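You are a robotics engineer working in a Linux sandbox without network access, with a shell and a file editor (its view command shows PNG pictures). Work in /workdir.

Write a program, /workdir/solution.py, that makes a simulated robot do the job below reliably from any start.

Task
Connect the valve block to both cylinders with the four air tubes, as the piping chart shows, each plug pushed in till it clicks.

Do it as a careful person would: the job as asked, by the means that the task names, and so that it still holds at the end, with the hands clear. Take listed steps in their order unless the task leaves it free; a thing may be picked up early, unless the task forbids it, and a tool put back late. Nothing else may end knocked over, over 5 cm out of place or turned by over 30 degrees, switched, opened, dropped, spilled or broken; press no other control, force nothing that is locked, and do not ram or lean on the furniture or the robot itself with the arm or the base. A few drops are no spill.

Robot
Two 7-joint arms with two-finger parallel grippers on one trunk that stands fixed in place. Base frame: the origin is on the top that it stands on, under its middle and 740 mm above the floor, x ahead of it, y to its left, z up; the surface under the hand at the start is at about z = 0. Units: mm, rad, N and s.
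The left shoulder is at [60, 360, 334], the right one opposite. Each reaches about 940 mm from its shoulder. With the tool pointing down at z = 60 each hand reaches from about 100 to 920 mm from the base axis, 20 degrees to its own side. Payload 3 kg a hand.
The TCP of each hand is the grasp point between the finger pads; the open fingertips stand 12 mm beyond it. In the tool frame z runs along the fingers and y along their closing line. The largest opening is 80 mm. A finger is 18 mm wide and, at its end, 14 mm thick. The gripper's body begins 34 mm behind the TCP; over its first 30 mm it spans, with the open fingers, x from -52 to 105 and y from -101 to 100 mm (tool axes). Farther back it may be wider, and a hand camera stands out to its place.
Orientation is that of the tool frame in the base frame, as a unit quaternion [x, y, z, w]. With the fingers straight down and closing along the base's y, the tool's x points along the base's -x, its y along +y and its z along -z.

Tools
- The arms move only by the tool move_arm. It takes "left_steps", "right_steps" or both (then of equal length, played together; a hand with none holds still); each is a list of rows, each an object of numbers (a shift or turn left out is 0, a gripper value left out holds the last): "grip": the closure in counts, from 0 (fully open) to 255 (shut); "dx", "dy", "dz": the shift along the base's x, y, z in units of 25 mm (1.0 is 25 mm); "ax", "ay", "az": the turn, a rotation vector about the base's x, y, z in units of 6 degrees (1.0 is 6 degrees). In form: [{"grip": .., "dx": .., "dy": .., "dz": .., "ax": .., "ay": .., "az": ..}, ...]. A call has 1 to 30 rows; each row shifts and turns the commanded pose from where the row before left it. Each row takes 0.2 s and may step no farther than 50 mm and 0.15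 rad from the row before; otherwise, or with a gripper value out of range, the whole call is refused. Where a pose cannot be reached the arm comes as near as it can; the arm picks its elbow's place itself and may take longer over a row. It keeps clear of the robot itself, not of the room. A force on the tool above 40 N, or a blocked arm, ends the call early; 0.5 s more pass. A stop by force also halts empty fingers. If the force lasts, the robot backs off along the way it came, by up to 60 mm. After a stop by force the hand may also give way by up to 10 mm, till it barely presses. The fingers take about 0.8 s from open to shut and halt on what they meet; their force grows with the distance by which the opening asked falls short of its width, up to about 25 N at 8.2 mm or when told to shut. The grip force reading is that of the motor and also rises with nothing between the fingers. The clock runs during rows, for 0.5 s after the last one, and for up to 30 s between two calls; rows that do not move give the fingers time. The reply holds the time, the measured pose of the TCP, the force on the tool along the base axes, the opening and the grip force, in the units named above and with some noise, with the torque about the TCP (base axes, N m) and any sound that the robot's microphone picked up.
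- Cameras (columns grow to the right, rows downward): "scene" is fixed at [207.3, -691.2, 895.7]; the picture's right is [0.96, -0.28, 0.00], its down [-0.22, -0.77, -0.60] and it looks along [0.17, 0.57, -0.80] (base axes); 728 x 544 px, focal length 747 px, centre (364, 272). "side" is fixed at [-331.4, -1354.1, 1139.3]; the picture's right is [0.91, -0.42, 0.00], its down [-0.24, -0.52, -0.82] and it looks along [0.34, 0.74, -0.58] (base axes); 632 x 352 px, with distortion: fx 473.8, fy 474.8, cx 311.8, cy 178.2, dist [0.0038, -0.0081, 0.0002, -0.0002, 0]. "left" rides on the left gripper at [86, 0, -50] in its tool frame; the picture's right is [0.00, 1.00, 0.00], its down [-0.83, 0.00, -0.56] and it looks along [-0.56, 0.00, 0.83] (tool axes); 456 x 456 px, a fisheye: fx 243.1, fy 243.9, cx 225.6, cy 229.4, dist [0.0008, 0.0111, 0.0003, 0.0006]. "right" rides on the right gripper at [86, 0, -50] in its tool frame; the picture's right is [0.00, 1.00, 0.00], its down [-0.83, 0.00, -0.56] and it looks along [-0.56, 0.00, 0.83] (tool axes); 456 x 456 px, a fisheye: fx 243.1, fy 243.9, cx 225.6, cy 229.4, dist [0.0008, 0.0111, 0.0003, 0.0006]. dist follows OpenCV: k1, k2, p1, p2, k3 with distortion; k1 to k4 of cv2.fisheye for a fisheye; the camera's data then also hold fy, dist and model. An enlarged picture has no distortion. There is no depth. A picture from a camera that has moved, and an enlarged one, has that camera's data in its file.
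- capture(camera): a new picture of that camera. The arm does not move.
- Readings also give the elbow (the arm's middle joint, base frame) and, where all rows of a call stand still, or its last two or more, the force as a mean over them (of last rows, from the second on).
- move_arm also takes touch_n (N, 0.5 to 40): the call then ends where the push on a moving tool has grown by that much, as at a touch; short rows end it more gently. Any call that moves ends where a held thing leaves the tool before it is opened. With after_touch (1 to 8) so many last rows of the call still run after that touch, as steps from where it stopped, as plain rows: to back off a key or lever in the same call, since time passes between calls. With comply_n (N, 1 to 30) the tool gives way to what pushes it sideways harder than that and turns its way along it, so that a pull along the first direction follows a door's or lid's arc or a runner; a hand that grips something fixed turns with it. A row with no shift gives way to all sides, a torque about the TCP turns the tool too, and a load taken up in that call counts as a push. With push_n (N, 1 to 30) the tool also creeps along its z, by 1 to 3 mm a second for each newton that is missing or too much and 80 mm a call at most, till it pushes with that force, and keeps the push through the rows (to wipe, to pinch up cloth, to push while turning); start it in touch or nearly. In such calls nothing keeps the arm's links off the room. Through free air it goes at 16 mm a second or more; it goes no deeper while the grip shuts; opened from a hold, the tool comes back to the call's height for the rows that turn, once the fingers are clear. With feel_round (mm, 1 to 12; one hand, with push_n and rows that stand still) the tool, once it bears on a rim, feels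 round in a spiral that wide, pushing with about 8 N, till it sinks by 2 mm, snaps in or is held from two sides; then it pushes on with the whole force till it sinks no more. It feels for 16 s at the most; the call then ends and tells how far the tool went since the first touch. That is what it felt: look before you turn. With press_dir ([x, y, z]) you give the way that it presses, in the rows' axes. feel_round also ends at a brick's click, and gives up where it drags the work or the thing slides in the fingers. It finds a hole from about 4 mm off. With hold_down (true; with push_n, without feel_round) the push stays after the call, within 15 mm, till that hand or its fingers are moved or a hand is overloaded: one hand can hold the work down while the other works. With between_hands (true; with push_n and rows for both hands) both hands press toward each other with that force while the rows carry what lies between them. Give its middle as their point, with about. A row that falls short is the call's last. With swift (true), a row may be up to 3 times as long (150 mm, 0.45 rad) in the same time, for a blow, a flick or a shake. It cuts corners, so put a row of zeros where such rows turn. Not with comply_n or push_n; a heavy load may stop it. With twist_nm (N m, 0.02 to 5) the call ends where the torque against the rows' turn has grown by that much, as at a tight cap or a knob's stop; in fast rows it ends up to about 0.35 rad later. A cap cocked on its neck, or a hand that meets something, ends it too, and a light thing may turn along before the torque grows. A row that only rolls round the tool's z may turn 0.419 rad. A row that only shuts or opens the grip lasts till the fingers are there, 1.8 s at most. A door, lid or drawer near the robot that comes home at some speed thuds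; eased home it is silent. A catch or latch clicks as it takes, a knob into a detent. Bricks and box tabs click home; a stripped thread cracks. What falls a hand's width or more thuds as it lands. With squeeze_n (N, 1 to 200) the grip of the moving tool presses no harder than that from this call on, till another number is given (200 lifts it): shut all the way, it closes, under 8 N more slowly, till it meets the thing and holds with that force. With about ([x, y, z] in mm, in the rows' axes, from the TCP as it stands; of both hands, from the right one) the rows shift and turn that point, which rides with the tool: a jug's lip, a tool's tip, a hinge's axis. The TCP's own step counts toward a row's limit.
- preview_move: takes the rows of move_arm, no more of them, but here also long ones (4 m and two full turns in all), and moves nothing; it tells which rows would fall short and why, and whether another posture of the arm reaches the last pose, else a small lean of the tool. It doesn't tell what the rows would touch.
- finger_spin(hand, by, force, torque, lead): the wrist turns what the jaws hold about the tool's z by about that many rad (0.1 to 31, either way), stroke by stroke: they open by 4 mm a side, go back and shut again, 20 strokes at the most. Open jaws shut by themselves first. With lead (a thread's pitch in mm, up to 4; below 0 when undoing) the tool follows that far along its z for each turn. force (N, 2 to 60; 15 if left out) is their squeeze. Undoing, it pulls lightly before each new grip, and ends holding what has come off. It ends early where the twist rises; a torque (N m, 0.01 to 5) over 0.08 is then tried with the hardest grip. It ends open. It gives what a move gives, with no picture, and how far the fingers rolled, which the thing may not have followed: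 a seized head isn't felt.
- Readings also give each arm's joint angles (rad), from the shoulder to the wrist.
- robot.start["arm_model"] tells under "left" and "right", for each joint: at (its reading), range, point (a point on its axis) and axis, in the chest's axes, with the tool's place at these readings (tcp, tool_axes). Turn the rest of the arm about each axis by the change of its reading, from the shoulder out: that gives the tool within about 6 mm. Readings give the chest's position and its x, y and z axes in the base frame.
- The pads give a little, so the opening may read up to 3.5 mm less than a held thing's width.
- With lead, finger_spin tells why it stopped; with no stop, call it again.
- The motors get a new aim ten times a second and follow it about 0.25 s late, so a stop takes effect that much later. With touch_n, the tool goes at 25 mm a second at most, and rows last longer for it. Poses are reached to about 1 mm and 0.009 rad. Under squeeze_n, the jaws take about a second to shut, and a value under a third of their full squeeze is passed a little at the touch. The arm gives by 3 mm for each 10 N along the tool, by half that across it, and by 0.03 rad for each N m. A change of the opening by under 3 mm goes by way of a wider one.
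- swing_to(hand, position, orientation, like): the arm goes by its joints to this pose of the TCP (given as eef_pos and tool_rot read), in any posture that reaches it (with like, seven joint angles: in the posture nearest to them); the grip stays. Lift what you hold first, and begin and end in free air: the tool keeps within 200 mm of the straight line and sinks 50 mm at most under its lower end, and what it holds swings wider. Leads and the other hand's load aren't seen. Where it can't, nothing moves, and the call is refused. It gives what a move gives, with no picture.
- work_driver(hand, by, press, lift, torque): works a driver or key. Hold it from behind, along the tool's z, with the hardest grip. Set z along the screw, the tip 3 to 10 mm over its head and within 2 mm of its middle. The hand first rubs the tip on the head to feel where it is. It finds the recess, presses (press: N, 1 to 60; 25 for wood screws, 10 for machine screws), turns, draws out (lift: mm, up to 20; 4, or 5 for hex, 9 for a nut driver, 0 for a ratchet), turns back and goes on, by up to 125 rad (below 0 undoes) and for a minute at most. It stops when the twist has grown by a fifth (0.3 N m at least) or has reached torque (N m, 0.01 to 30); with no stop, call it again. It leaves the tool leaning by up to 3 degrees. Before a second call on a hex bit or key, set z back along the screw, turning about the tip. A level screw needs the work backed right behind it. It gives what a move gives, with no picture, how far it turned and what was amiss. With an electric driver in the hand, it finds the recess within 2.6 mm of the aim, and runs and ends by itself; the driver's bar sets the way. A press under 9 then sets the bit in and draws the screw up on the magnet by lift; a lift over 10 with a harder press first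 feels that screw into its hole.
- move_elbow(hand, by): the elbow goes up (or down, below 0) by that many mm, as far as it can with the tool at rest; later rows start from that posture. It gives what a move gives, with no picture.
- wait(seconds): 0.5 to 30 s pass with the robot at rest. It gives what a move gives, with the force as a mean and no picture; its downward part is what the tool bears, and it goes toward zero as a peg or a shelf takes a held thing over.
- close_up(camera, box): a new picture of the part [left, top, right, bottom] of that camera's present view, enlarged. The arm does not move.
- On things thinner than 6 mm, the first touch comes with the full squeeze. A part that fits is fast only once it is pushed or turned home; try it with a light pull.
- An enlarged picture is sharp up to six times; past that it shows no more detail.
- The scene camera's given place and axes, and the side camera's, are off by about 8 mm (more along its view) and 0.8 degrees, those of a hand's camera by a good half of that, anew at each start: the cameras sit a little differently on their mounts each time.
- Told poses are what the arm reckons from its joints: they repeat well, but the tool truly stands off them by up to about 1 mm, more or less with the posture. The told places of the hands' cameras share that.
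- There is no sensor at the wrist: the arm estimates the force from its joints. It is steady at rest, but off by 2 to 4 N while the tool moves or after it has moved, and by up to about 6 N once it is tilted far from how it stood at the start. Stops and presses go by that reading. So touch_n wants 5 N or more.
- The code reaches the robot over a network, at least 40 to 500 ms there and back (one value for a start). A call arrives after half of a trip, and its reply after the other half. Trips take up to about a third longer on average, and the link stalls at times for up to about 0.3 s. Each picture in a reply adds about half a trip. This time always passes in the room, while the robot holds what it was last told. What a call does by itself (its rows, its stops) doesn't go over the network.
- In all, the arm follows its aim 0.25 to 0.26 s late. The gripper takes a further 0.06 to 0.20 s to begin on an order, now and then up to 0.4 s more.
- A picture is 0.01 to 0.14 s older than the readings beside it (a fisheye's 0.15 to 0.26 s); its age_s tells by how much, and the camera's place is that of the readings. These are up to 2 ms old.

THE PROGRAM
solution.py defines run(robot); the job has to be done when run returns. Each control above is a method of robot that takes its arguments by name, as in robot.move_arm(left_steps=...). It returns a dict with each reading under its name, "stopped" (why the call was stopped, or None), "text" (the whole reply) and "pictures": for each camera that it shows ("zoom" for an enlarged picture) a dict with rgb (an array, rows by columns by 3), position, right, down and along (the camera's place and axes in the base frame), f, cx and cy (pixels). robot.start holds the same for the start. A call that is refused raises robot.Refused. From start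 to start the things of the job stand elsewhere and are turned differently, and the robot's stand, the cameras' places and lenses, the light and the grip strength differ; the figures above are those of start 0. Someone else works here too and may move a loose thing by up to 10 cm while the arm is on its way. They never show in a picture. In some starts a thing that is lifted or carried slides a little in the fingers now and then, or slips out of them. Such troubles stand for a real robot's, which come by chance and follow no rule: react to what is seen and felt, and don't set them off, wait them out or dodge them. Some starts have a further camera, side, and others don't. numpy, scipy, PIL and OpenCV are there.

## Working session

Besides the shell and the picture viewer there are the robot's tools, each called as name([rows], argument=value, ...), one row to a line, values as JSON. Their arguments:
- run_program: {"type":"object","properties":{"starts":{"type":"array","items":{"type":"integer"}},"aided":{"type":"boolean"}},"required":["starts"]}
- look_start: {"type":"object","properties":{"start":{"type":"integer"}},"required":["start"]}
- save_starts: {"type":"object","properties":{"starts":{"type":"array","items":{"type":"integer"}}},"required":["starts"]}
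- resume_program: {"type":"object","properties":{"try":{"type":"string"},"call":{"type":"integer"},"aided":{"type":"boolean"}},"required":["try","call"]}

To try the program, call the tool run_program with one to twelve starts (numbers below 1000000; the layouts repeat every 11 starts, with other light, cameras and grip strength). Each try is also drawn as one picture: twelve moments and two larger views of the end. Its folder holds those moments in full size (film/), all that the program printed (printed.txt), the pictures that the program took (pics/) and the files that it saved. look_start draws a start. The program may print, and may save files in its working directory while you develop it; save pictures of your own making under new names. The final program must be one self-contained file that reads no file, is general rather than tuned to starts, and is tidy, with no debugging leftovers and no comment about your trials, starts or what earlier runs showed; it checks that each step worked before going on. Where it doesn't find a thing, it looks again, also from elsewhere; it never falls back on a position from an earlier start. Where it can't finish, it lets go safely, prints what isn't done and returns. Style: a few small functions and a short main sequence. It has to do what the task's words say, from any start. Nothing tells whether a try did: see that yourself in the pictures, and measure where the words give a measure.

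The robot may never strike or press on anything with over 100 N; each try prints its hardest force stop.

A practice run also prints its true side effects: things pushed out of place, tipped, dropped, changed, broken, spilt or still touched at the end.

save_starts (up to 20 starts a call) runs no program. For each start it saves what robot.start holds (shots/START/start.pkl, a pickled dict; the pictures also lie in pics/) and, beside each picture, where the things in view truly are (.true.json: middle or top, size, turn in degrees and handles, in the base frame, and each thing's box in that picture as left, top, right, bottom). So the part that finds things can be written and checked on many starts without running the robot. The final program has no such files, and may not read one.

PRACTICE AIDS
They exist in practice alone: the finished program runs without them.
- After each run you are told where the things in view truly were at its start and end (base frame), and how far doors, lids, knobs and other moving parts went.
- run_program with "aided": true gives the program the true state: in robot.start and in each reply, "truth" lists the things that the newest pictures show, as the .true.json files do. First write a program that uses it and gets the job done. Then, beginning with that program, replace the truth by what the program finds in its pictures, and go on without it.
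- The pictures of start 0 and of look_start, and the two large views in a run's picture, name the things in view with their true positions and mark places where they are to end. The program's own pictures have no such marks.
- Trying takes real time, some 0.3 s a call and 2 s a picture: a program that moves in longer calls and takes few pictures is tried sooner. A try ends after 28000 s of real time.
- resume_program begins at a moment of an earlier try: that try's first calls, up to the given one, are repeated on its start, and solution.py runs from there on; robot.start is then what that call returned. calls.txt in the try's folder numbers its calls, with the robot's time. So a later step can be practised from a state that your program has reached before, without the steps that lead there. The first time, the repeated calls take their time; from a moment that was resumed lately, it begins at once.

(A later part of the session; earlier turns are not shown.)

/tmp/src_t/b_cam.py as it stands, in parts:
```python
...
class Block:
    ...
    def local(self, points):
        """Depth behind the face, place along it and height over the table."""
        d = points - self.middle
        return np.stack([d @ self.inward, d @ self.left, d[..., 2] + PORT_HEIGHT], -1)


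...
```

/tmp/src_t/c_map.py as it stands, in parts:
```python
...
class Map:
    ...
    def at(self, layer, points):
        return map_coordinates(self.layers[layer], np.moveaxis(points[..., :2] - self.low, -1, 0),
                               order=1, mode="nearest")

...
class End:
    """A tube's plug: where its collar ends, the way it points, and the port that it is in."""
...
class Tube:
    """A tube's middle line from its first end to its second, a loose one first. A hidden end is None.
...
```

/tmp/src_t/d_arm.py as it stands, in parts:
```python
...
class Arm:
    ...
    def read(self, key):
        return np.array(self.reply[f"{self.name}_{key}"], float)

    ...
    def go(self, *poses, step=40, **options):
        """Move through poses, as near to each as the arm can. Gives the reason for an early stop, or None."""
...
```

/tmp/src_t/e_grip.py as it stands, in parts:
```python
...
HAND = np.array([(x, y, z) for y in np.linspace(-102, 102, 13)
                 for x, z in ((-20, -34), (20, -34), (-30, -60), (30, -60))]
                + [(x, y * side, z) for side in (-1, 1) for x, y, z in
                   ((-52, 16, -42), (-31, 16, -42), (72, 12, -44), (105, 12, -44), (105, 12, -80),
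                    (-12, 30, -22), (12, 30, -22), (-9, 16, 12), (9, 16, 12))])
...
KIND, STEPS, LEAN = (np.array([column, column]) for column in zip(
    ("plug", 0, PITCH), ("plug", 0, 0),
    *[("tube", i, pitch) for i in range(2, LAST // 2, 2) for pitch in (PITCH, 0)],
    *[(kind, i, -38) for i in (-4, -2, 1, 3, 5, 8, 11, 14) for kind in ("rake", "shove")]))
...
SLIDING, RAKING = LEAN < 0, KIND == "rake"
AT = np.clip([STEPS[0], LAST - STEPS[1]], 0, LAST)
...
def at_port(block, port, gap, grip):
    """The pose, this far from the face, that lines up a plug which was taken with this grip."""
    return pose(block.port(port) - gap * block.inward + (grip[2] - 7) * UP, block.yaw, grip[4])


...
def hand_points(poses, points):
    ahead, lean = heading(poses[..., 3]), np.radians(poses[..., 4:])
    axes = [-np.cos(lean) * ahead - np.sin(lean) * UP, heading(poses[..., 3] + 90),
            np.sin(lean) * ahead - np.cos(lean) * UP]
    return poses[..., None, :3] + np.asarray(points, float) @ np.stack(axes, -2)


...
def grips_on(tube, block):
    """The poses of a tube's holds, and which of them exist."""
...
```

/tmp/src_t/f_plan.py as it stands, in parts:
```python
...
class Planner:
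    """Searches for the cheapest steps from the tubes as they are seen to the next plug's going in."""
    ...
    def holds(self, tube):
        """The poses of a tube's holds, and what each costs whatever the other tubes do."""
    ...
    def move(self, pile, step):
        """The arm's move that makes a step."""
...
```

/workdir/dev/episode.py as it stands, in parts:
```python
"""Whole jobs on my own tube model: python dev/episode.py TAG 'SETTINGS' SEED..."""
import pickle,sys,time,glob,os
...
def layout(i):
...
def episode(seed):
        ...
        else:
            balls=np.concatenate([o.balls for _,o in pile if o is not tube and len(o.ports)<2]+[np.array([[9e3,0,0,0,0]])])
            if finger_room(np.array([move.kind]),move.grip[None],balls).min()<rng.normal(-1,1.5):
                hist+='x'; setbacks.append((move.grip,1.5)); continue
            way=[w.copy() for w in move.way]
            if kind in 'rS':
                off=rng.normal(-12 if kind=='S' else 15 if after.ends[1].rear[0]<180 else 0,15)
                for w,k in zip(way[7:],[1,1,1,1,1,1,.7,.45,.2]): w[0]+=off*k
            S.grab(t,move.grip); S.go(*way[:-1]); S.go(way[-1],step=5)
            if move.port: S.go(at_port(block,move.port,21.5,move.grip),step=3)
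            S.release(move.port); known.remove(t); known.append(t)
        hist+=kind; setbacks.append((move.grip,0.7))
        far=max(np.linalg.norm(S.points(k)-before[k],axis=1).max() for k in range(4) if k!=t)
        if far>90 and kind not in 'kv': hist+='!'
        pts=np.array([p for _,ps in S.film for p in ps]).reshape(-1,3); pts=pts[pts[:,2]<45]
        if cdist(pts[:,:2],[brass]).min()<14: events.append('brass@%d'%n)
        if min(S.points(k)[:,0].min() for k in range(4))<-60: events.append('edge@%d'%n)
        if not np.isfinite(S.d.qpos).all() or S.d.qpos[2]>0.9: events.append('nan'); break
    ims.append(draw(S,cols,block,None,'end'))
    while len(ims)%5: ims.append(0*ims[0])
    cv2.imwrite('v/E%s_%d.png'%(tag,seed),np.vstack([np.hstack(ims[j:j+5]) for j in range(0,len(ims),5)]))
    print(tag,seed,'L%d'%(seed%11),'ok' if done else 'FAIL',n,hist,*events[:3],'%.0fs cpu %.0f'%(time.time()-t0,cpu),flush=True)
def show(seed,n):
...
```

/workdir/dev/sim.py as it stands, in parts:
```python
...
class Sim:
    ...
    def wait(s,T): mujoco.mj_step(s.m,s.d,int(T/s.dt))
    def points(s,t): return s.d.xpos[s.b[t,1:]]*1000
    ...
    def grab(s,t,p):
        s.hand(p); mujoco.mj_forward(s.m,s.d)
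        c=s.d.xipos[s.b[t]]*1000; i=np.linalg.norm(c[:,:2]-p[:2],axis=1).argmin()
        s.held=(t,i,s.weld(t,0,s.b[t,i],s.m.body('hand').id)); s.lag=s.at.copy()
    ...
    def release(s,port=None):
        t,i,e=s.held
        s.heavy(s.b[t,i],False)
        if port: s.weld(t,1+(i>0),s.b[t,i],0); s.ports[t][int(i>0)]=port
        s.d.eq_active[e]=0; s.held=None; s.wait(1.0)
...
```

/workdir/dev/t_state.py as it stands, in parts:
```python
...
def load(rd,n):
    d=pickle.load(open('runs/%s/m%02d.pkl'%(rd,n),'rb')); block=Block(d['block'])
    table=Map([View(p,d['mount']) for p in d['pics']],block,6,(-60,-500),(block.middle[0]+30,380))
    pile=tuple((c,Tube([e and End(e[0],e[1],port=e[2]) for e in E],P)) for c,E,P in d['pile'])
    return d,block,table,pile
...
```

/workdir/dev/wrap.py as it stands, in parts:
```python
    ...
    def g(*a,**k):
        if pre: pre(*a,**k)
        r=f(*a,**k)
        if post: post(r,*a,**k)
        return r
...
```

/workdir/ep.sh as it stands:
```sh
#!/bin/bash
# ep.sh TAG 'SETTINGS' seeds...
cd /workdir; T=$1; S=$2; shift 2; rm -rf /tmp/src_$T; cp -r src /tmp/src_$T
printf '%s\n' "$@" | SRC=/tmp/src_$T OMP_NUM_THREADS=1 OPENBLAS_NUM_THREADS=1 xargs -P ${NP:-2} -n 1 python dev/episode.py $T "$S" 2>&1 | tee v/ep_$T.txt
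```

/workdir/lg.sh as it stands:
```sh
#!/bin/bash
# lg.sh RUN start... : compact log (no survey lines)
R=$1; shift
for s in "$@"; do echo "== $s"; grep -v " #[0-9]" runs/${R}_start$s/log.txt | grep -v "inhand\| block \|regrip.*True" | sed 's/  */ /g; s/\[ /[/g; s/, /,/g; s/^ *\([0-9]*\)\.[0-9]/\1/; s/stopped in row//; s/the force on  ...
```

View /workdir/v/s.png

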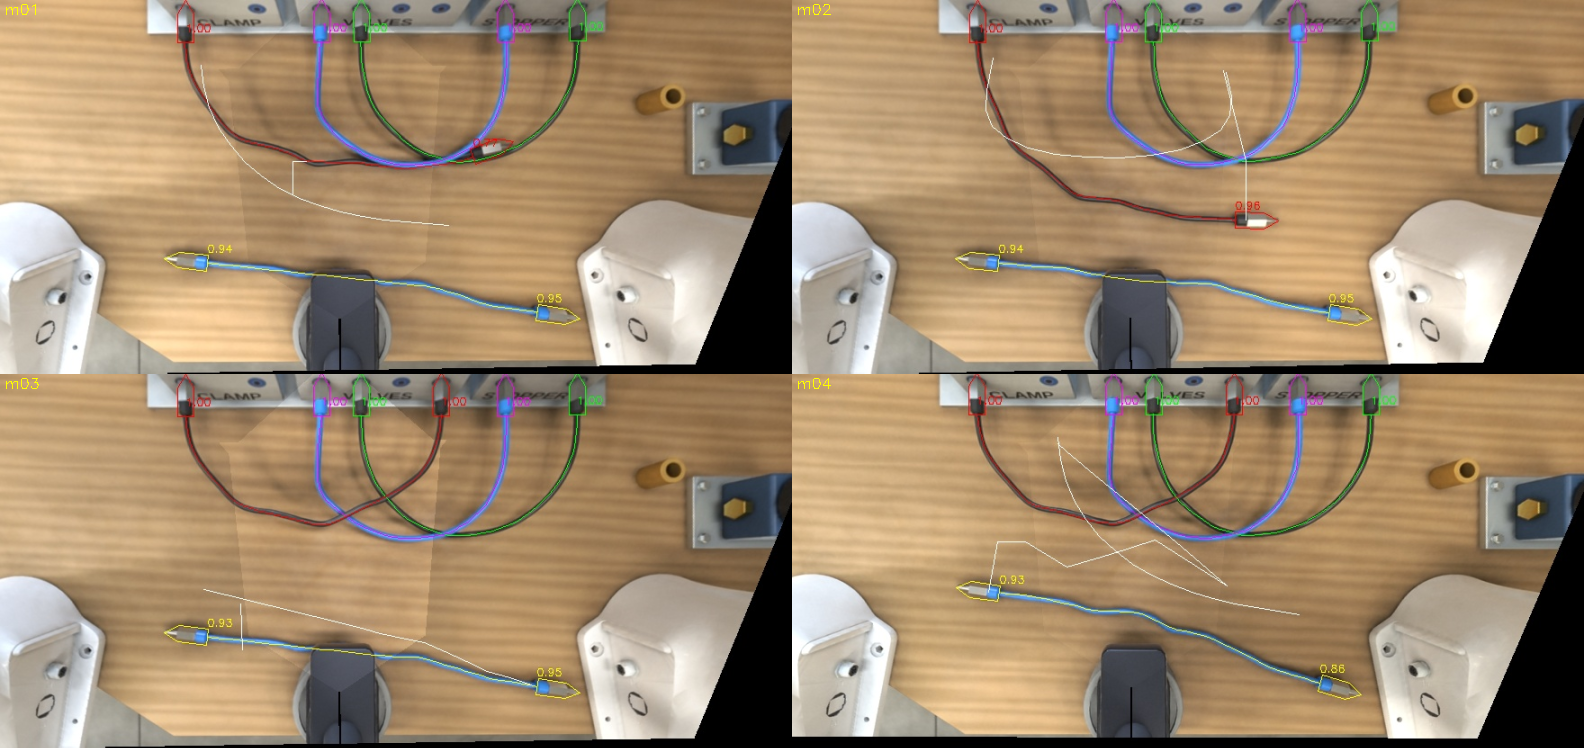

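```bash
cd /workdir && cat dev/sim.py | sed -n 1,110p
```

```text
"""My own rough physics model of the tubes, for offline trials."""
import mujoco, numpy as np
from scipy.spatial.transform import Rotation as Rot
mujoco.set_mju_user_warning(lambda m:None)
N=20; SEG=0.372/N
def quat(R): q=R.as_quat(); return np.r_[q[3],q[:3]]
class Sim:
    def __init__(s,n=4,mid=-40,EI=1.15e-3,mp=0.014,mt=0.0075,mu=0.6,mut=0.6,damp=0.3,fl=0.0,dt=0.003):
        k=EI/SEG; X=''
        for t in range(n):
            def plug(sg,tag): return f'<geom type="cylinder" fromto="0 0 0 {sg*.012} 0 0" size=".0065" mass="{mp*.15}" friction="{mu}"/><geom type="box" pos="{sg*.022} 0 0" size=".010 .0068 .0068" mass="{mp*.75}" friction="{mu}"/><geom type="capsule" fromto="{sg*.032} 0 0 {sg*.045} 0 0" size=".003" mass="{mp*.1}" friction="{mu}"/>'
            X+=f'<body name="t{t}_0" pos="0 0 {1+t}"><freejoint/>{plug(-1,0)}'
            for i in range(1,N+2):
                kk=k*(2 if i in(1,N+1) else 1)
                X+=f'<body name="t{t}_{i}" pos="{0 if i==1 else SEG} 0 0"><joint type="ball" stiffness="{kk}" damping="{kk*damp}" armature="1e-6" frictionloss="{fl}"/>'
                X+=plug(1,1) if i==N+1 else f'<geom type="capsule" fromto="0 0 0 {SEG} 0 0" size=".003" mass="{mt/N}" friction="{mut}"/>'
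            X+='</body>'*(N+2)
        m=mid/1000
        W=''.join(f'<weld name="w{t}_{j}" body1="{b}" body2="t{t}_{i}" active="false" solref="0.015 1" solimp="0.99 0.99 0.001" torquescale="1"/>' for t in range(n) for j,(b,i) in enumerate((('hand',0),('world',0),('world',N+1))))
        s.m=mujoco.MjModel.from_xml_string(f'''<mujoco><option timestep="{dt}" integrator="implicitfast" cone="elliptic" impratio="3" iterations="30" tolerance="1e-6"/>
<default><geom solref="0.008 1" friction="0.1"/></default><worldbody><geom type="plane" size="2 2 1"/>
<geom type="box" pos=".36 {m} .015" size=".035 .25 .015"/><geom type="box" pos=".39 {m} .05" size=".035 .25 .03"/><geom type="box" pos=".36 {m} .003" size=".044 .255 .003"/>
<geom type="cylinder" pos="0 0 .04" size=".047 .04"/><geom type="cylinder" pos=".04 .36 .1" size=".085 .1"/><geom type="cylinder" pos=".04 -.36 .1" size=".085 .1"/>
<body name="hand" mocap="true" pos="0 0 3"/><body name="rake" mocap="true" pos="0 0 4"><geom type="box" pos="0 0 0" size=".0025 .014 .03" friction="0.05" priority="1"/></body>{X}</worldbody><equality>{W}</equality></mujoco>''')
        s.d=mujoco.MjData(s.m); s.n=n; s.dt=dt; s.at=None; s.held=None; s.film=None
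        s.b=np.array([[s.m.body(f't{t}_{i}').id for i in range(N+2)] for t in range(n)])
        s.mass,s.inertia,s.invw=s.m.body_mass.copy(),s.m.body_inertia.copy(),s.m.body_invweight0.copy()
        s.ports=[[None,None] for t in range(n)]
    def put(s,t,points,z=8):
        """Lay a tube along points (mm) from collar to collar."""
        P=np.asarray(points,float)[:,:2]; a=np.r_[0,np.linalg.norm(np.diff(P,axis=0),axis=1).cumsum()]
        Q=np.stack([np.interp(np.linspace(0,a[-1],N+1),a,c) for c in P.T],-1); D=np.diff(Q,axis=0)
        y=np.unwrap(np.arctan2(D[:,1],D[:,0])); y=np.convolve(np.r_[y[0],y[0],y,y[-1],y[-1]],np.ones(5)/5,'valid'); y=np.r_[y[0],y,y[-1]]
        o=s.m.jnt_qposadr[s.m.body_jntadr[s.b[t,0]]]
        s.d.qpos[o:o+3]=[*Q[0]/1000,z/1000]; s.d.qpos[o+3:o+7]=quat(Rot.from_euler('z',y[0]))
        for i in range(N+1): s.d.qpos[o+7+4*i:o+11+4*i]=quat(Rot.from_euler('z',y[i+1]-y[i]))
        mujoco.mj_forward(s.m,s.d)
    def wait(s,T): mujoco.mj_step(s.m,s.d,int(T/s.dt))
    def points(s,t): return s.d.xpos[s.b[t,1:]]*1000
    def end(s,t,e):
        b=s.b[t,-1 if e else 0]; v=s.d.xmat[b].reshape(3,3)[:,0]*(1 if e else -1)
        return s.d.xpos[b]*1000,np.degrees(np.arctan2(v[1],v[0])),np.degrees(np.arcsin(v[2]))
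    def weld(s,t,j,body,frame):
        e=s.m.equality(f'w{t}_{j}').id; s.m.eq_obj2id[e]=body
        R=Rot.from_matrix(s.d.xmat[frame].reshape(3,3)); B=Rot.from_matrix(s.d.xmat[body].reshape(3,3))
        s.m.eq_data[e,:3]=0; s.m.eq_data[e,3:6]=R.inv().apply(s.d.xpos[body]-s.d.xpos[frame]); s.m.eq_data[e,6:10]=quat(R.inv()*B)
        s.heavy(body,True); s.d.eq_active[e]=1; return e
    def heavy(s,body,on):
        s.m.body_mass[body]=0.3 if on else s.mass[body]; s.m.body_inertia[body]=3e-3 if on else s.inertia[body]
        s.m.body_invweight0[body]=[3.3,330] if on else s.invw[body]
    def hand(s,p,k=0):
        s.at=np.array(p,float); s.d.mocap_pos[k]=s.at[:3]/1000
        a,b=np.radians(s.at[3])/2,np.radians(180-s.at[4])/2
        s.d.mocap_quat[k]=[np.cos(a)*np.cos(b),-np.sin(a)*np.sin(b),np.cos(a)*np.sin(b),np.sin(a)*np.cos(b)]
    def grab(s,t,p):
        s.hand(p); mujoco.mj_forward(s.m,s.d)
        c=s.d.xipos[s.b[t]]*1000; i=np.linalg.norm(c[:,:2]-p[:2],axis=1).argmin()
        s.held=(t,i,s.weld(t,0,s.b[t,i],s.m.body('hand').id)); s.lag=s.at.copy()
    def go(s,*poses,step=18,k=0):
        """Rows of 0.2 s like the robot's, followed with a lag."""
        aim=s.at.copy(); sub=5
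        for goal in list(poses)+[poses[-1]]*3:
            d=goal-aim; n=int(max(np.linalg.norm(d[:3])/step,np.linalg.norm(d[3:])/min(8,2+step/5)))+1
            m=int(n*0.2/s.dt/sub)
            for p in np.linspace(aim,goal,m+1)[1:]:
                s.hand(s.at+(p-s.at)*min(1,s.dt*sub/0.1),k); mujoco.mj_step(s.m,s.d,sub)
            aim=np.array(goal,float)
            if s.film is not None: s.film.append((s.at.copy(),[s.points(t) for t in range(s.n)]))
    def release(s,port=None):
        t,i,e=s.held
        s.heavy(s.b[t,i],False)
        if port: s.weld(t,1+(i>0),s.b[t,i],0); s.ports[t][int(i>0)]=port
        s.d.eq_active[e]=0; s.held=None; s.wait(1.0)
    def rake(s,a,b):
        P=lambda p,z:np.array([*p[:2],z,p[3],0.])
        s.hand(P(a,60),1); s.go(P(a,29),step=15,k=1); s.go(P(b,29),step=6,k=1); s.hand([0,0,4000,0,0],1); s.wait(0.3)
```

```bash
cd /workdir && python - <<'E'
def sub(f,a,b):
    s=open(f).read(); assert s.count(a)==1,(f,a,s.count(a)); open(f,'w').write(s.replace(a,b))
f='dev/episode.py'
sub(f,"HOLDS=0\n","HOLDS=0; DROP=0\n")
sub(f,"""            S.grab(t,move.grip); S.go(*way[:-1]); S.go(way[-1],step=5)
            if move.port: S.go(at_port(block,move.port,21.5,move.grip),step=3)
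            S.release(move.port); known.remove(t); known.append(t)
""","""            S.grab(t,move.grip); known.remove(t); known.append(t)
            if rng.random()<DROP and hist.count('D')<3:
                cut=rng.integers(1,len(way)); S.go(*way[:cut]); S.release(None); S.wait(1.0); kind='D'; events.append('D%d:%d/%d'%(n,cut,len(way)))
            else:
                S.go(*way[:-1]); S.go(way[-1],step=5)
                if move.port: S.go(at_port(block,move.port,21.5,move.grip),step=3)
                S.release(move.port)
""")
sub(f,"*events[:3]","*events[:6]")
sub(f,"if rng.random()<DROP and","if DROP and rng.random()<DROP and")
E
(nohup ./ep.sh d "CAP=45; ORDER='colour'; DROP=0.25" $(seq 200 231) >/dev/null 2>&1 &) ; sleep 575; cat v/ep_d.txt
```

```text
d 200 L2 ok 18 rrkDDSFvSFvDSvbFSF D3:1/19 D4:17/19 D11:15/19 134s cpu 12
d 201 L3 ok 27 rkrvvkr!DrkrvSFDrSFvrDSFvrSF D7:10/19 D14:1/19 D20:5/19 224s cpu 29
d 202 L4 ok 20 rrkvrDrSDkFrDSFSbFSF D5:6/19 D8:3/5 D12:10/19 158s cpu 13
d 203 L5 ok 17 krkrSDvDkFSFSFvSF D5:1/5 D7:4/5 100s cpu 9
d 205 L7 FAIL 1 r stuck 13s cpu 5
d 204 L6 ok 19 DrDrkkDSFvvSFrSFrSF D0:8/19 D2:5/19 D6:17/19 155s cpu 19
d 206 L8 ok 30 krkrDrvSFSFrDvSDbbbbbbbbbbrFSF D4:17/19 D12:17/19 D15:2/5 216s cpu 22
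```

```bash
cd /workdir && for s in 20000 20001 20002 20004 20005 20006 20007 20008 20009 20010 20012; do echo "$s: $(grep -c ' #' runs/033_start$s/log.txt) surveys; $(grep -c FAILED runs/033_start$s/log.txt) failed; $(grep -c 'left the tool' runs/033_start$s/log.txt) slips; $(grep -c 'nothing to regrip' runs/033_start$s/log.txt) noregrip;  $(grep -c 'UNSEEN' runs/033_start$s/log.txt) unseen; $(grep -c 'fell short' runs/033_start$s/log.txt) short; $(grep -c 'blocked' runs/033_start$s/log.txt) blocked"; done; W=150 ./lg.sh 033 20001 20004 20012 | grep -v "press"; sleep 400; cat v/ep_d.txt
```

```text
20000: 16 surveys; 1 failed; 1 slips; 0 noregrip;  0 unseen; 0 short; 0 blocked
20001: 29 surveys; 0 failed; 0 slips; 0 noregrip;  0 unseen; 4 short; 0 blocked
20002: 17 surveys; 0 failed; 0 slips; 0 noregrip;  0 unseen; 0 short; 0 blocked
20004: 20 surveys; 3 failed; 2 slips; 0 noregrip;  0 unseen; 4 short; 0 blocked
20005: 16 surveys; 0 failed; 0 slips; 0 noregrip;  0 unseen; 0 short; 2 blocked
20006: 21 surveys; 5 failed; 3 slips; 0 noregrip;  0 unseen; 0 short; 0 blocked
20007: 20 surveys; 1 failed; 0 slips; 0 noregrip;  0 unseen; 1 short; 0 blocked
20008: 15 surveys; 0 failed; 0 slips; 0 noregrip;  0 unseen; 0 short; 0 blocked
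20009: 17 surveys; 0 failed; 0 slips; 0 noregrip;  0 unseen; 1 short; 0 blocked
20010: 18 surveys; 2 failed; 1 slips; 0 noregrip;  0 unseen; 0 short; 0 blocked
20012: 23 surveys; 1 failed; 1 slips; 0 noregrip;  0 unseen; 5 short; 0 blocked
== 20001
79 RELAY 2 c3.5 plug 0 [209,154,16,90,20] -> (160,196,81) (105,-171,-98)
128 SLIDE 1 c1.3 rake -4 [280,112,16,180,-38] -> (305,-290,-72) (178,80,110)
166 RELAY 1 c3.6 tube 2 [208,49,16,121,20] -> (140,196,88) (130,-175,-91)
238 SLIDE 1 c1.8 shove 5 [117,-130,16,-2,-38] -> (278,-424,-79) (185,-100,115)
256 SLIDE 1 c1.4 shove 5 [197,-154,16,-2,-38] -> (288,-447,-88) (234,-123,119)
300 SLIDE 2 c4.2 shove 5 [167,156,16,2,-38] -> (205,-174,-104) (209,197,98)
310 lower short 4.4 [167.4 156.3 16.3 2.1 -38. ]
314 slide short [-4.4 0.8 4.4 0.1 -0.5] [-1.1 0.2 1.4]  4 (right hand): touch
319 SLIDE 2 c4.9 shove 3 [199,174,16,2,-38] -> (194,-159,-107) (247,199,88)
339 lower short 2.7 [198.8 174.3 16.3 2.2 -38. ]
349 RELAY 3 c1.9 tube 2 [190,197,16,100,20] -> (140,196,84) (105,-174,-95)
423 RELAY 2 c1.9 plug 0 [210,-186,16,-88,20] -> (80,-196,-90) (80,176,90)
491 unreachable right 22 [216. -115. 13. 123. 0.] [159. 180. 17. 85. 0.] right  row 20 (row 20: the arm would meet the robot's body; short by 79.0 mm 
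491 RELAY 1 c2.3 plug 0 [200,-91,13,123,0] -> (200,196,89) (195,-175,-90)
558 RELAY 3 c2.2 tube 2 [202,-158,16,-86,20] -> (160,-196,-85) (130,174,94)
605 START 1 c2.7 plug 0 [124,-183,13,-90,0] SI -> (195,-49,67)
680 SLIDE 3 c3.0 shove 3 [153,-90,16,-2,-38] -> (210,-65,73)
698 lower short 2.6 [153.2 -89.8 16.3 -1.9 -38. ]
724 SLIDE 2 c1.4 rake 5 [193,132,16,180,-38] -> (186,-200,-91) (133,171,105)
747 FINISH 3 c0.4 plug 0 [210,-52,16,67,20] 1B ->
767 aim [-0.7 4.5 0. 1.3 0. ]
805 fell short [265.6 -118.3 201.9] row 1 (row 1: joint 6 at its end (1 is at the shoulder); short by 33.0 mm and 0.105 rad)
828 RELAY 1 c1.6 plug 0 [81,-207,16,-91,20] -> (80,-196,-90) (80,176,90)
879 SLIDE 1 c1.6 rake 8 [187,-133,16,-180,-38] -> (144,172,87) (140,-197,-93)
913 RELAY 3 c1.7 tube 2 [81,-180,16,-94,20] -> (100,-196,-86) (79,175,93)
972 RELAY 0 c3.6 tube 12 [55,-121,13,-106,0] -> (60,-196,-96) (104,173,83)
987 swing_to heard None stop [54.9 -120.3 131.1] {}
1028 START 3 c0.1 plug 0 [54,-206,16,-104,20] SO -> (195,22,67)
1102 SLIDE 3 c1.5 shove 3 [144,-21,16,-2,-38] -> (205,2,74)
1143 FINISH 3 c0.0 plug 0 [209,14,16,66,20] 1A ->
1187 fell short [266.9 -79.5 117. ] row 2 (row 2: joint 1 at its end (1 is at the shoulder); short by 13.0 mm and 0.0 rad)
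1188 fell short [267. -79.3 117.1] row 1 (row 1: joint 1 at its end (1 is at the shoulder); short by 27.0 mm and 0.0 rad)
1189 fell short [267.5 -78.6 117.2] row 1 (row 1: joint 1 at its end (1 is at the shoulder); short by 37.0 mm and 0.105 rad)
1211 START 2 c3.8 plug 0 [113,-201,16,-105,20] 2B -> (195,87,67)
1293 SLIDE 3 c1.4 shove 1 [151,61,16,2,-38] -> (206,71,72)
1310 FINISH 3 c0.0 plug 0 [209,80,16,68,20] CI ->
1363 RELAY 0 c4.4 tube 2 [142,157,16,85,20] -> (200,196,71) (80,-156,-108)
1430 START 3 c0.0 plug 0 [67,-162,16,-111,20] 2A -> (137,123,84)
1510 FINISH 3 c0.0 plug 0 [146,117,16,85,20] CO ->
1572 END plugged 8 real 2460 cpu 238
== 20004
86 RELAY 0 c2.0 tube 6 [143,103,13,105,0] -> (140,196,80) (80,-171,-99)
139 RELAY 0 c3.2 tube 4 [163,-69,13,99,0] -> (160,196,85) (130,-174,-94)
220 SLIDE 1 c1.4 rake 5 [277,-32,16,-180,-38] -> (183,7,94) (239,-355,-78)
269 RELAY 1 c2.5 plug 0 [185,21,16,85,20] -> (200,196,89) (195,-175,-90)
280 aim [-1.4 3.6 0. 5.3 0. ]
335 START 3 c0.1 plug 0 [199,-185,13,-89,0] SI -> (195,-48,67)
420 FINISH 3 c0.9 plug 0 [169,-40,16,77,20] 1B ->
433 aim [-0.1 5.5 0. -2.2 0. ]
475 fell short [265.1 -118.8 202. ] row 1 (row 1: joint 6 at its end (1 is at the shoulder); short by 33.0 mm and 0.105 rad)
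499 START 1 c0.6 plug 0 [84,-179,16,-99,20] SO -> (195,23,67)
519 move_arm heard None stop row 8 (left hand): the held thing left the tool; the commanded pose is now the measured o [90.2 -177.6 109.5] {}
519 carry failed op 0.0 [90.2 -177.6 109.5 -98.7 19.7]
519 FAILED [90.2 -177.6 109.5 -98.7 19.7] 0.0
531 START 1 c2.0 plug 0 [83,-184,16,-100,20] SO -> (195,22,67)
609 SLIDE 3 c1.5 shove 3 [147,-15,16,-2,-38] -> (205,9,72)
656 FINISH 3 c0.0 plug 0 [208,22,16,65,20] 1A ->
707 fell short [267. -80.4 116.8] row 2 (row 2: joint 1 at its end (1 is at the shoulder); short by 13.0 mm and 0.0 rad)
708 fell short [267. -80.3 116.9] row 1 (row 1: joint 1 at its end (1 is at the shoulder); short by 27.0 mm and 0.0 rad)
709 fell short [267.7 -79.5 117.9] row 1 (row 1: joint 1 at its end (1 is at the shoulder); short by 37.0 mm and 0.105 rad)
713 START 0 c2.3 plug 0 [87,139,16,100,20] CI -> (69,-203,-103)
810 FINISH 3 c0.0 plug 0 [60,-202,16,-107,20] 2B ->
868 SLIDE 0 c3.9 rake 8 [176,-117,16,-180,-38] -> (165,192,86) (125,-182,-96)
891 lower short 6.0 [175.6 -117.3 16.3 -179.8 -38. ]
891 slide short [41. -0.2 6.3 -0.1 -13.1] [2.2 0.8 3.9]  4 (left hand): touch
891 FAILED [176.6 -117.6 22.3 -180. -38.1] 0.0
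918 RELAY 0 c6.6 tube 2 [166,176,16,92,20] -> (200,196,71) (80,-156,-108)
986 START 3 c0.0 plug 0 [72,-162,16,-110,20] 2A -> (138,123,83)
1007 move_arm heard None stop row 9 (left hand): the held thing left the tool; the commanded pose is now the measured o [93.2 -159.9 111.3] {}
1007 carry failed op 0.0 [93.2 -159.9 111.3 -109.8 20.1]
1007 FAILED [93.2 -159.9 111.3 -109.8 20.1] 0.0
1018 RELAY 3 c1.5 tube 4 [84,-127,13,-107,0] -> (60,-196,-93) (80,175,86)
1077 RELAY 3 c1.4 tube 6 [61,-150,13,-88,0] -> (80,-196,-90) (80,176,90)
1138 START 3 c0.0 plug 0 [81,-206,16,-91,20] 2A -> (137,122,84)
1230 FINISH 3 c0.0 plug 0 [153,119,16,80,20] CO ->
1298 END plugged 8 real 1942 cpu 149
== 20012
68 RELAY 2 c3.4 plug 0 [209,156,16,91,20] -> (160,196,81) (105,-171,-98)
113 SLIDE 1 c1.3 rake -4 [281,114,16,180,-38] -> (305,-289,-73) (181,82,104)
148 RELAY 1 c3.7 tube 2 [210,51,16,121,20] -> (140,196,88) (130,-175,-91)
214 SLIDE 1 c1.5 shove 8 [133,-143,16,-2,-38] -> (279,-412,-81) (171,-95,122)
230 SLIDE 1 c1.5 shove 8 [178,-141,16,-2,-38] -> (197,-100,135) (286,-422,-93)
271 SLIDE 2 c1.4 shove 3 [167,173,16,2,-38] -> (180,-175,-103) (215,199,85)
286 RELAY 3 c1.9 tube 2 [149,186,16,102,20] -> (140,196,84) (105,-174,-95)
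354 RELAY 2 c2.1 plug 0 [180,-181,16,-96,20] -> (160,-196,-77) (80,167,102)
398 SLIDE 1 c1.4 shove 1 [156,-102,16,-2,-38] -> (221,-99,132) (293,-431,-100)
437 RELAY 1 c3.3 tube 2 [210,-97,13,124,0] -> (160,196,77) (80,-167,-102)
502 RELAY 2 c3.1 tube 2 [156,-182,16,-74,20] -> (200,-196,-89) (195,175,90)
544 START 3 c0.2 plug 0 [205,-208,13,-87,0] SI -> (195,-47,66)
608 SLIDE 3 c1.3 shove -2 [156,-51,16,-2,-38] -> (205,-69,70)
646 FINISH 3 c0.1 plug 0 [210,-50,16,69,20] 1B ->
657 aim [-0.4 5.5 0. 0.3 0. ]
689 fell short [265.8 -118.4 189.2] row 4 (row 4: joint 6 at its end (1 is at the shoulder); short by 11.0 mm and 0.0 rad)
690 fell short [265.7 -118.2 189.1] row 1 (row 1: joint 6 at its end (1 is at the shoulder); short by 37.0 mm and 0.122 rad)
709 START 2 c5.6 plug 0 [74,-157,16,-100,20] SO -> (196,24,66)
783 FINISH 3 c0.0 plug 0 [193,18,16,74,20] 1A ->
826 fell short [265.1 -79.3 116.1] row 2 (row 2: joint 1 at its end (1 is at the shoulder); short by 14.0 mm and 0.0 rad)
827 fell short [265.1 -79.2 116.1] row 1 (row 1: joint 1 at its end (1 is at the shoulder); short by 28.0 mm and 0.0 rad)
828 fell short [265.7 -78.4 117.1] row 1 (row 1: joint 1 at its end (1 is at the shoulder); short by 37.0 mm and 0.105 rad)
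845 START 1 c0.2 plug 0 [108,-181,16,-97,20] 2B -> (155,87,79)
862 move_arm heard None stop row 17 (left hand): the held thing left the tool; the commanded pose is now the measured [168.1 -142. 191.9] {}
862 carry failed op 0.0 [168.1 -142. 191.9 -96.9 20.1]
862 FAILED [168.1 -142. 191.9 -96.9 20.1] 0.0
887 START 3 c0.9 plug 0 [143,209,16,94,20] CI -> (86,-210,-98)
959 FINISH 3 c0.4 plug 0 [74,-196,16,-108,20] 2B ->
968 aim [-0.4 -1.5 0. 4.1 0. ]
1006 RELAY 0 c1.9 tube 12 [55,-120,13,-107,0] -> (80,-196,-90) (80,176,90)
1017 swing_to heard None stop [55.7 -120.4 130.8] {}
1055 START 3 c0.0 plug 0 [77,-207,16,-94,20] 2A -> (138,124,83)
1135 FINISH 3 c0.0 plug 0 [118,121,16,92,20] CO ->
1192 END plugged 8 real 2114 cpu 190
d 200 L2 ok 18 rrkDDSFvSFvDSvbFSF D3:1/19 D4:17/19 D11:15/19 134s cpu 12
d 201 L3 ok 27 rkrvvkr!DrkrvSFDrSFvrDSFvrSF D7:10/19 D14:1/19 D20:5/19 224s cpu 29
d 202 L4 ok 20 rrkvrDrSDkFrDSFSbFSF D5:6/19 D8:3/5 D12:10/19 158s cpu 13
d 203 L5 ok 17 krkrSDvDkFSFSFvSF D5:1/5 D7:4/5 100s cpu 9
d 205 L7 FAIL 1 r stuck 13s cpu 5
d 204 L6 ok 19 DrDrkkDSFvvSFrSFrSF D0:8/19 D2:5/19 D6:17/19 155s cpu 19
d 206 L8 ok 30 krkrDrvSFSFrDvSDbbbbbbbbbbrFSF D4:17/19 D12:17/19 D15:2/5 216s cpu 22
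d 207 L9 ok 28 rkrrrvkDkrvSDkDkFvvrSFvrSFSF D7:7/19 D12:3/5 D14:3/5 244s cpu 29
d 208 L10 ok 15 rrDDDSFkSFrSFSF D2:14/19 D3:17/19 D4:2/19 137s cpu 12
d 209 L0 ok 20 rkrkDSDvkDkFvSFkSFSF D4:18/19 D6:2/5 D9:3/5 112s cpu 16
d 210 L1 ok 19 krrDrSFS!D!vDvFrSFrSF D3:11/19 D8:17/19 D10:1/5 157s cpu 11
```

```bash
cd /workdir && python dev/episode.py d "TOP=6; HOLDS=3" 205:1 206:17 206:20 | cut -c1-170; python - <<'E'
import cv2,numpy as np
a=cv2.imread('v/Ed_205.png'); b=cv2.imread('v/Ed_206.png')
cv2.imwrite('v/s.png',np.vstack([a,b[420:1260]]))
E
```

```text
blue [(127, 221, 77), (32, -138, -107)] 
black [(294, -119, -93), (316, 252, 85)] astray
blue [(152, -235, -91), (151, 137, 92)] 
black [(80, -196, -89), (84, 176, 88)] 
1.3 2 shove 3 [144. 112.  16.   2. -38.] own 0.0 all 0.0 m 60 [[152, -235], [188, 138]] -2
1.3 2 shove 3 [144. 112.  16.   2. -38.] own 0.0 all 0.0 m 60 [[152, -235], [198, 139]] -2
1.3 2 shove 5 [144.  96.  16.   2. -38.] own 0.0 all 0.0 m 73 [[152, -235], [188, 138]] -2
1.3 2 shove 5 [144.  96.  16.   2. -38.] own 0.0 all 0.0 m 73 [[152, -235], [198, 138]] -2
1.4 2 shove 1 [135. 128.  16.   2. -38.] own 0.0 all 0.1 m 42 [[152, -235], [180, 138]] -2
1.4 2 shove 1 [135. 128.  16.   2. -38.] own 0.0 all 0.1 m 42 [[152, -235], [199, 139]] -2
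   hold 1 plug 0 [ 293. -130.   16.  -94.   20.] own 50.0 all 50.0 m 154
   hold 1 plug 0 [ 293. -130.   13.  -94.    0.] own 50.0 all 50.0 m 133
   hold 1 tube 2 [ 295. -103.   16.  -94.   20.] own 50.0 all 50.0 m 153
   carry 51.4 0 [ 293. -130.   16.  -94.   20.] [[195, 51], 'STOPPER IN'] 5
   carry 52.1 0 [ 293. -130.   16.  -94.   20.] [[200, -196], [195, 176]] 0
   carry 52.3 0 [ 293. -130.   16.  -94.   20.] [[200, -196], [130, 169]] 0
best None
black ['STOPPER IN', '1B'] 
blue ['1A', 'STOPPER OUT'] 
blue [(140, -167, -83), (65, 196, 108)] 
black [(143, -113, -72), 'CLAMP IN'] 
3.6 2 plug 0 [ 61. 207.  16. 109.  20.] own 0.0 all 2.3 m 22 [[60, 196], [80, -175]] 0
3.6 2 plug 0 [ 61. 207.  16. 109.  20.] own 0.0 all 2.3 m 22 [[80, 196], [80, -176]] 0
4.2 2 shove 11 [ 83. 111.  16.   2. -38.] own 0.0 all 0.1 m 31 [[140, -167], [101, 197]] 0
4.2 2 shove 14 [ 90.  88.  16.   2. -38.] own 0.0 all 0.1 m 45 [[140, -167], [94, 197]] 0
4.3 2 shove 8 [ 75. 134.  16.   2. -38.] own 0.3 all 0.3 m 7 [[140, -167], [104, 197]] 0
5.3 2 shove 11 [ 83. 111.  16.   2. -38.] own 0.0 all 0.1 m 31 [[140, -167], [127, 198]] 0
   hold 3 tube 22 [ 137.   61.   13. -113.    0.] own 1.1 all 3.9 m 19
   hold 3 tube 22 [ 137.   61.   16. -113.   20.] own 5.6 all 8.4 m -12
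   hold 3 tube 18 [ 127.   30.   16. -102.   20.] own 0.5 all 13.9 m 9
   carry 8.8 22 [ 137.   61.   13. -113.    0.] [[86, -112], 'CLAMP IN'] 0
   carry 40.2 0 [ 146. -124.   16.  -72.   20.] ['CLAMP IN', '2B'] 5
best (np.float64(8.847783317098456), 3, np.str_('tube'))
black ['STOPPER IN', '1B'] 
blue ['1A', 'STOPPER OUT'] 
blue [(138, -168, -75), (64, 196, 102)] 
black [(134, -113, -76), 'CLAMP IN'] 
3.4 2 plug 0 [ 61. 207.  16. 102.  20.] own 0.0 all 2.2 m 26 [[60, 196], [80, -175]] 0
3.5 2 plug 0 [ 61. 207.  16. 102.  20.] own 0.0 all 2.2 m 26 [[80, 196], [80, -176]] 0
3.7 2 shove 11 [ 74. 109.  16.   2. -38.] own 0.0 all 0.0 m 30 [[138, -168], [99, 197]] 0
3.7 2 shove 11 [ 74. 109.  16.   2. -38.] own 0.0 all 0.0 m 30 [[138, -168], [134, 199]] 0
3.8 2 shove 8 [ 69. 133.  16.   2. -38.] own 0.3 all 0.3 m 6 [[138, -168], [143, 199]] 0
3.8 2 shove 8 [ 69. 133.  16.   2. -38.] own 0.3 all 0.3 m 6 [[138, -168], [102, 197]] 0
   hold 3 tube 20 [ 131.   46.   16. -109.   20.] own 1.6 all 2.0 m -2
   hold 3 tube 22 [ 137.   61.   13. -114.    0.] own 2.5 all 2.7 m 18
   hold 3 tube 18 [ 127.   31.   16. -104.   20.] own 0.5 all 4.4 m 9
   carry 6.3 20 [ 131.   46.   16. -109.   20.] [[86, -112], 'CLAMP IN'] 0
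   carry 40.2 0 [ 137. -124.   16.  -77.   20.] ['CLAMP IN', '2B'] 5
best (np.float64(6.303132164055259), 3, np.str_('tube'))
```

View /workdir/v/s.png

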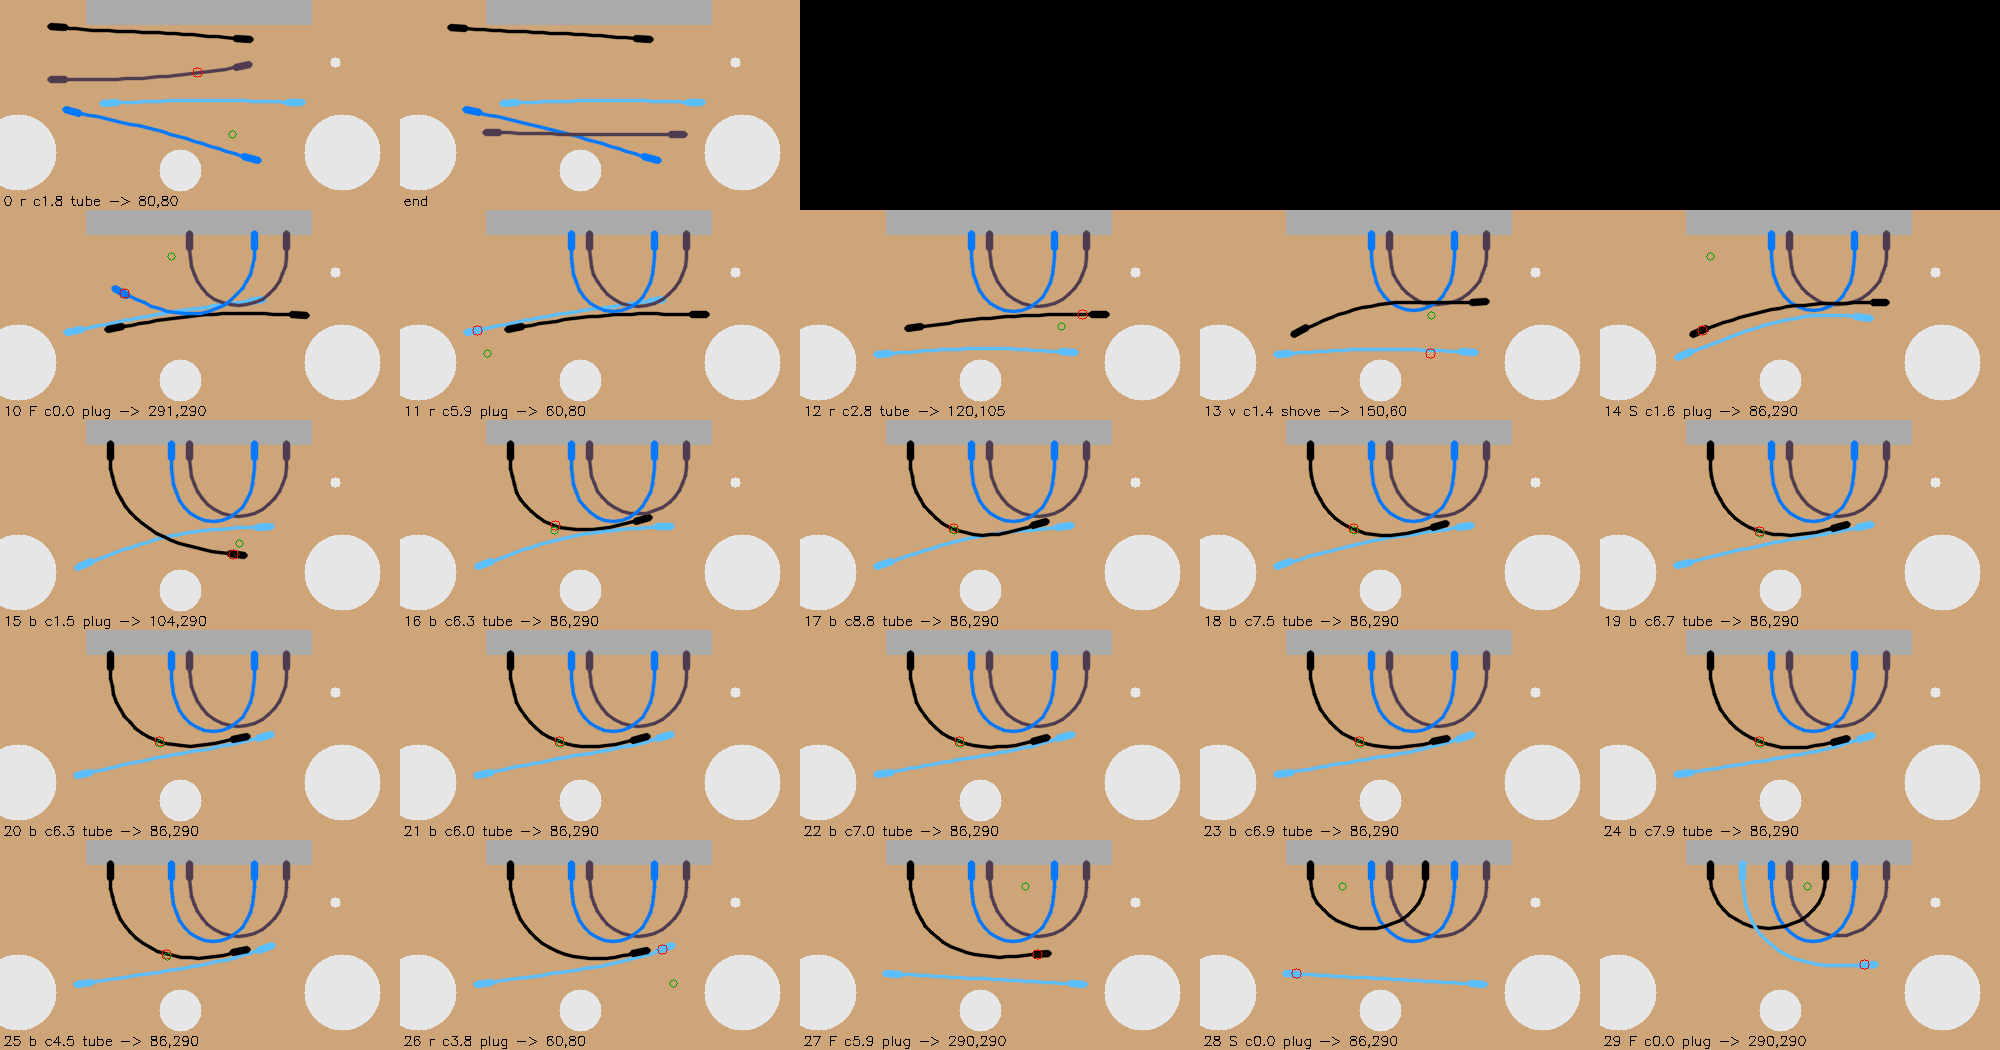

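```bash
cd /workdir && cat > /tmp/a.py <<'E'
import sys; sys.argv=['x','d','TOP=0']
exec(open('dev/episode.py').read())
np.set_printoptions(precision=1)
table,block,T=layout(205%11); st,sb=pickle.load(open('/tmp/st_d_205.pkl','rb'))[1]
pile=tuple((c,Tube([End(r,y,port=p) for r,y,p in E],P)) for c,E,P in st); P=Planner(table,block,sb)
t=pile[1][1]; g,c=P.holds(t); print(block.pose); ex=grips_on(t,block)[1]
for h in zip(*np.nonzero(RAKING)):
    pts=block.local(hand_points(g[h],HAND)); top=table.at('top',hand_points(g[h],HAND))
    print(h[0],STEPS[h],g[h],t.points[AT[h]],ex[h],c[h].round(1),'depth %.1f'%block.local(g[h][:3])[0],'maxdepth',pts[pts[:,2]<83][:,0].max().round(1),(pts[:,2]<top).sum())
E
python /tmp/a.py; for r in 027_start40 031_start6011 031_start4007 031_start5009 033_start20005; do grep -H "rake" runs/$r/log.txt | head -3| cut -c1-150; done; cat v/ep_d.txt | tail -n +12
```

```text
[324.7 -40.2  45.2   0.2]
0 -4 [ 309.6 -151.1   16.3 -179.8  -38. ] [ 293.9 -118.9    3. ] True 50.0 depth -15.6 maxdepth -1.1 0
0 -2 [ 310.1 -135.    16.3 -179.8  -38. ] [ 293.9 -118.9    3. ] True 50.0 depth -15.1 maxdepth -0.6 0
0 1 [ 309.2 -110.8   16.3 -179.8  -38. ] [ 294.4 -110.9    3. ] True 50.0 depth -15.8 maxdepth -1.3 0
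0 3 [ 303.8  -94.7   16.3 -179.8  -38. ] [295.6 -94.7   3. ] True 50.0 depth -21.2 maxdepth -6.7 0
0 5 [ 304.9  -78.6   16.3 -179.8  -38. ] [296.7 -78.6   3. ] True 50.0 depth -20.0 maxdepth -5.5 0
0 8 [ 306.5  -54.4   16.3 -179.8  -38. ] [298.3 -54.4   3. ] True 50.0 depth -18.3 maxdepth -3.8 0
0 11 [ 308.1  -30.2   16.3 -179.8  -38. ] [299.9 -30.2   3. ] True 50.0 depth -16.6 maxdepth -2.1 0
0 14 [ 309.6   -6.    16.3 -179.8  -38. ] [301.4  -6.    3. ] True 50.0 depth -15.0 maxdepth -0.5 0
1 -4 [334.8 284.6  16.3 180.2 -38. ] [315.7 252.3   3. ] False 107.9 depth 11.4 maxdepth 25.9 4
1 -2 [334.8 268.5  16.3 180.2 -38. ] [315.7 252.3   3. ] False 104.8 depth 11.4 maxdepth 25.9 2
1 1 [332.1 244.3  16.3 180.2 -38. ] [315.1 244.2   3. ] False 100.4 depth 8.5 maxdepth 23.0 2
1 3 [322.2 228.2  16.3 180.2 -38. ] [313.9 228.1   3. ] False 100.3 depth -1.4 maxdepth 13.1 0
1 5 [321.1 212.   16.3 180.2 -38. ] [312.8 212.    3. ] False 100.1 depth -2.6 maxdepth 11.9 0
1 8 [319.5 187.8  16.3 180.2 -38. ] [311.4 187.8   3. ] False 100.0 depth -4.3 maxdepth 10.2 0
1 11 [318.2 163.6  16.3 180.2 -38. ] [310.1 163.6   3. ] False 100.0 depth -5.7 maxdepth 8.8 0
1 14 [317.  139.4  16.3 180.2 -38. ] [308.9 139.3   3. ] False 100.0 depth -7.0 maxdepth 7.5 0
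runs/027_start40/log.txt: 110.0    SLIDE 2 c1.3 rake -4 [309, -150, 16, -180, -38]  -> (318,253,63) (181,-117,-107)
runs/027_start40/log.txt: 229.8    SLIDE 0 c1.9 rake 1 [167, 131, 16, 180, -38]  -> (152,-234,-82) (116,138,96)
runs/031_start6011/log.txt:  66.2    SLIDE 2 c1.3 rake -4 [267, 143, 16, 180, -38]  -> (227,-260,-81) (176,111,91)
runs/031_start6011/log.txt: 146.4    SLIDE 1 c1.3 rake -2 [302, 63, 16, 180, -38]  -> (177,47,97) (275,-330,-74)
runs/031_start4007/log.txt: 126.3    SLIDE 1 c1.3 rake -4 [279, 115, 16, 180, -38]  -> (180,82,106) (306,-288,-70)
runs/031_start4007/log.txt: 818.4    SLIDE 2 c2.2 rake 11 [176, -123, 16, -180, -38]  -> (131,-211,-94) (71,140,117)
runs/031_start4007/log.txt: 927.0    SLIDE 3 c1.3 rake 5 [208, 127, 16, 180, -38]  -> (117,-196,-99) (163,166,83)
runs/031_start5009/log.txt: 177.8    SLIDE 0 c2.0 rake 14 [268, -149, 16, -180, -38]  -> (181,-262,-104) (244,110,90)
runs/031_start5009/log.txt: 588.7    SLIDE 3 c6.9 rake 1 [165, -126, 16, -180, -38]  -> (113,-134,-90)
runs/033_start20005/log.txt: 159.0    SLIDE 2 c1.3 rake -2 [308, -133, 16, -180, -38]  -> (179,-116,-108) (318,255,67)
d 211 L2 ok 18 rrkrSFDvrDrSFDSFSF D6:6/19 D9:12/19 D13:17/19 168s cpu 11
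d 212 L3 ok 25 rkrvrvrrvSDbFrDDSFrSFvrSF D10:3/5 D14:4/19 D15:18/19 204s cpu 25
```

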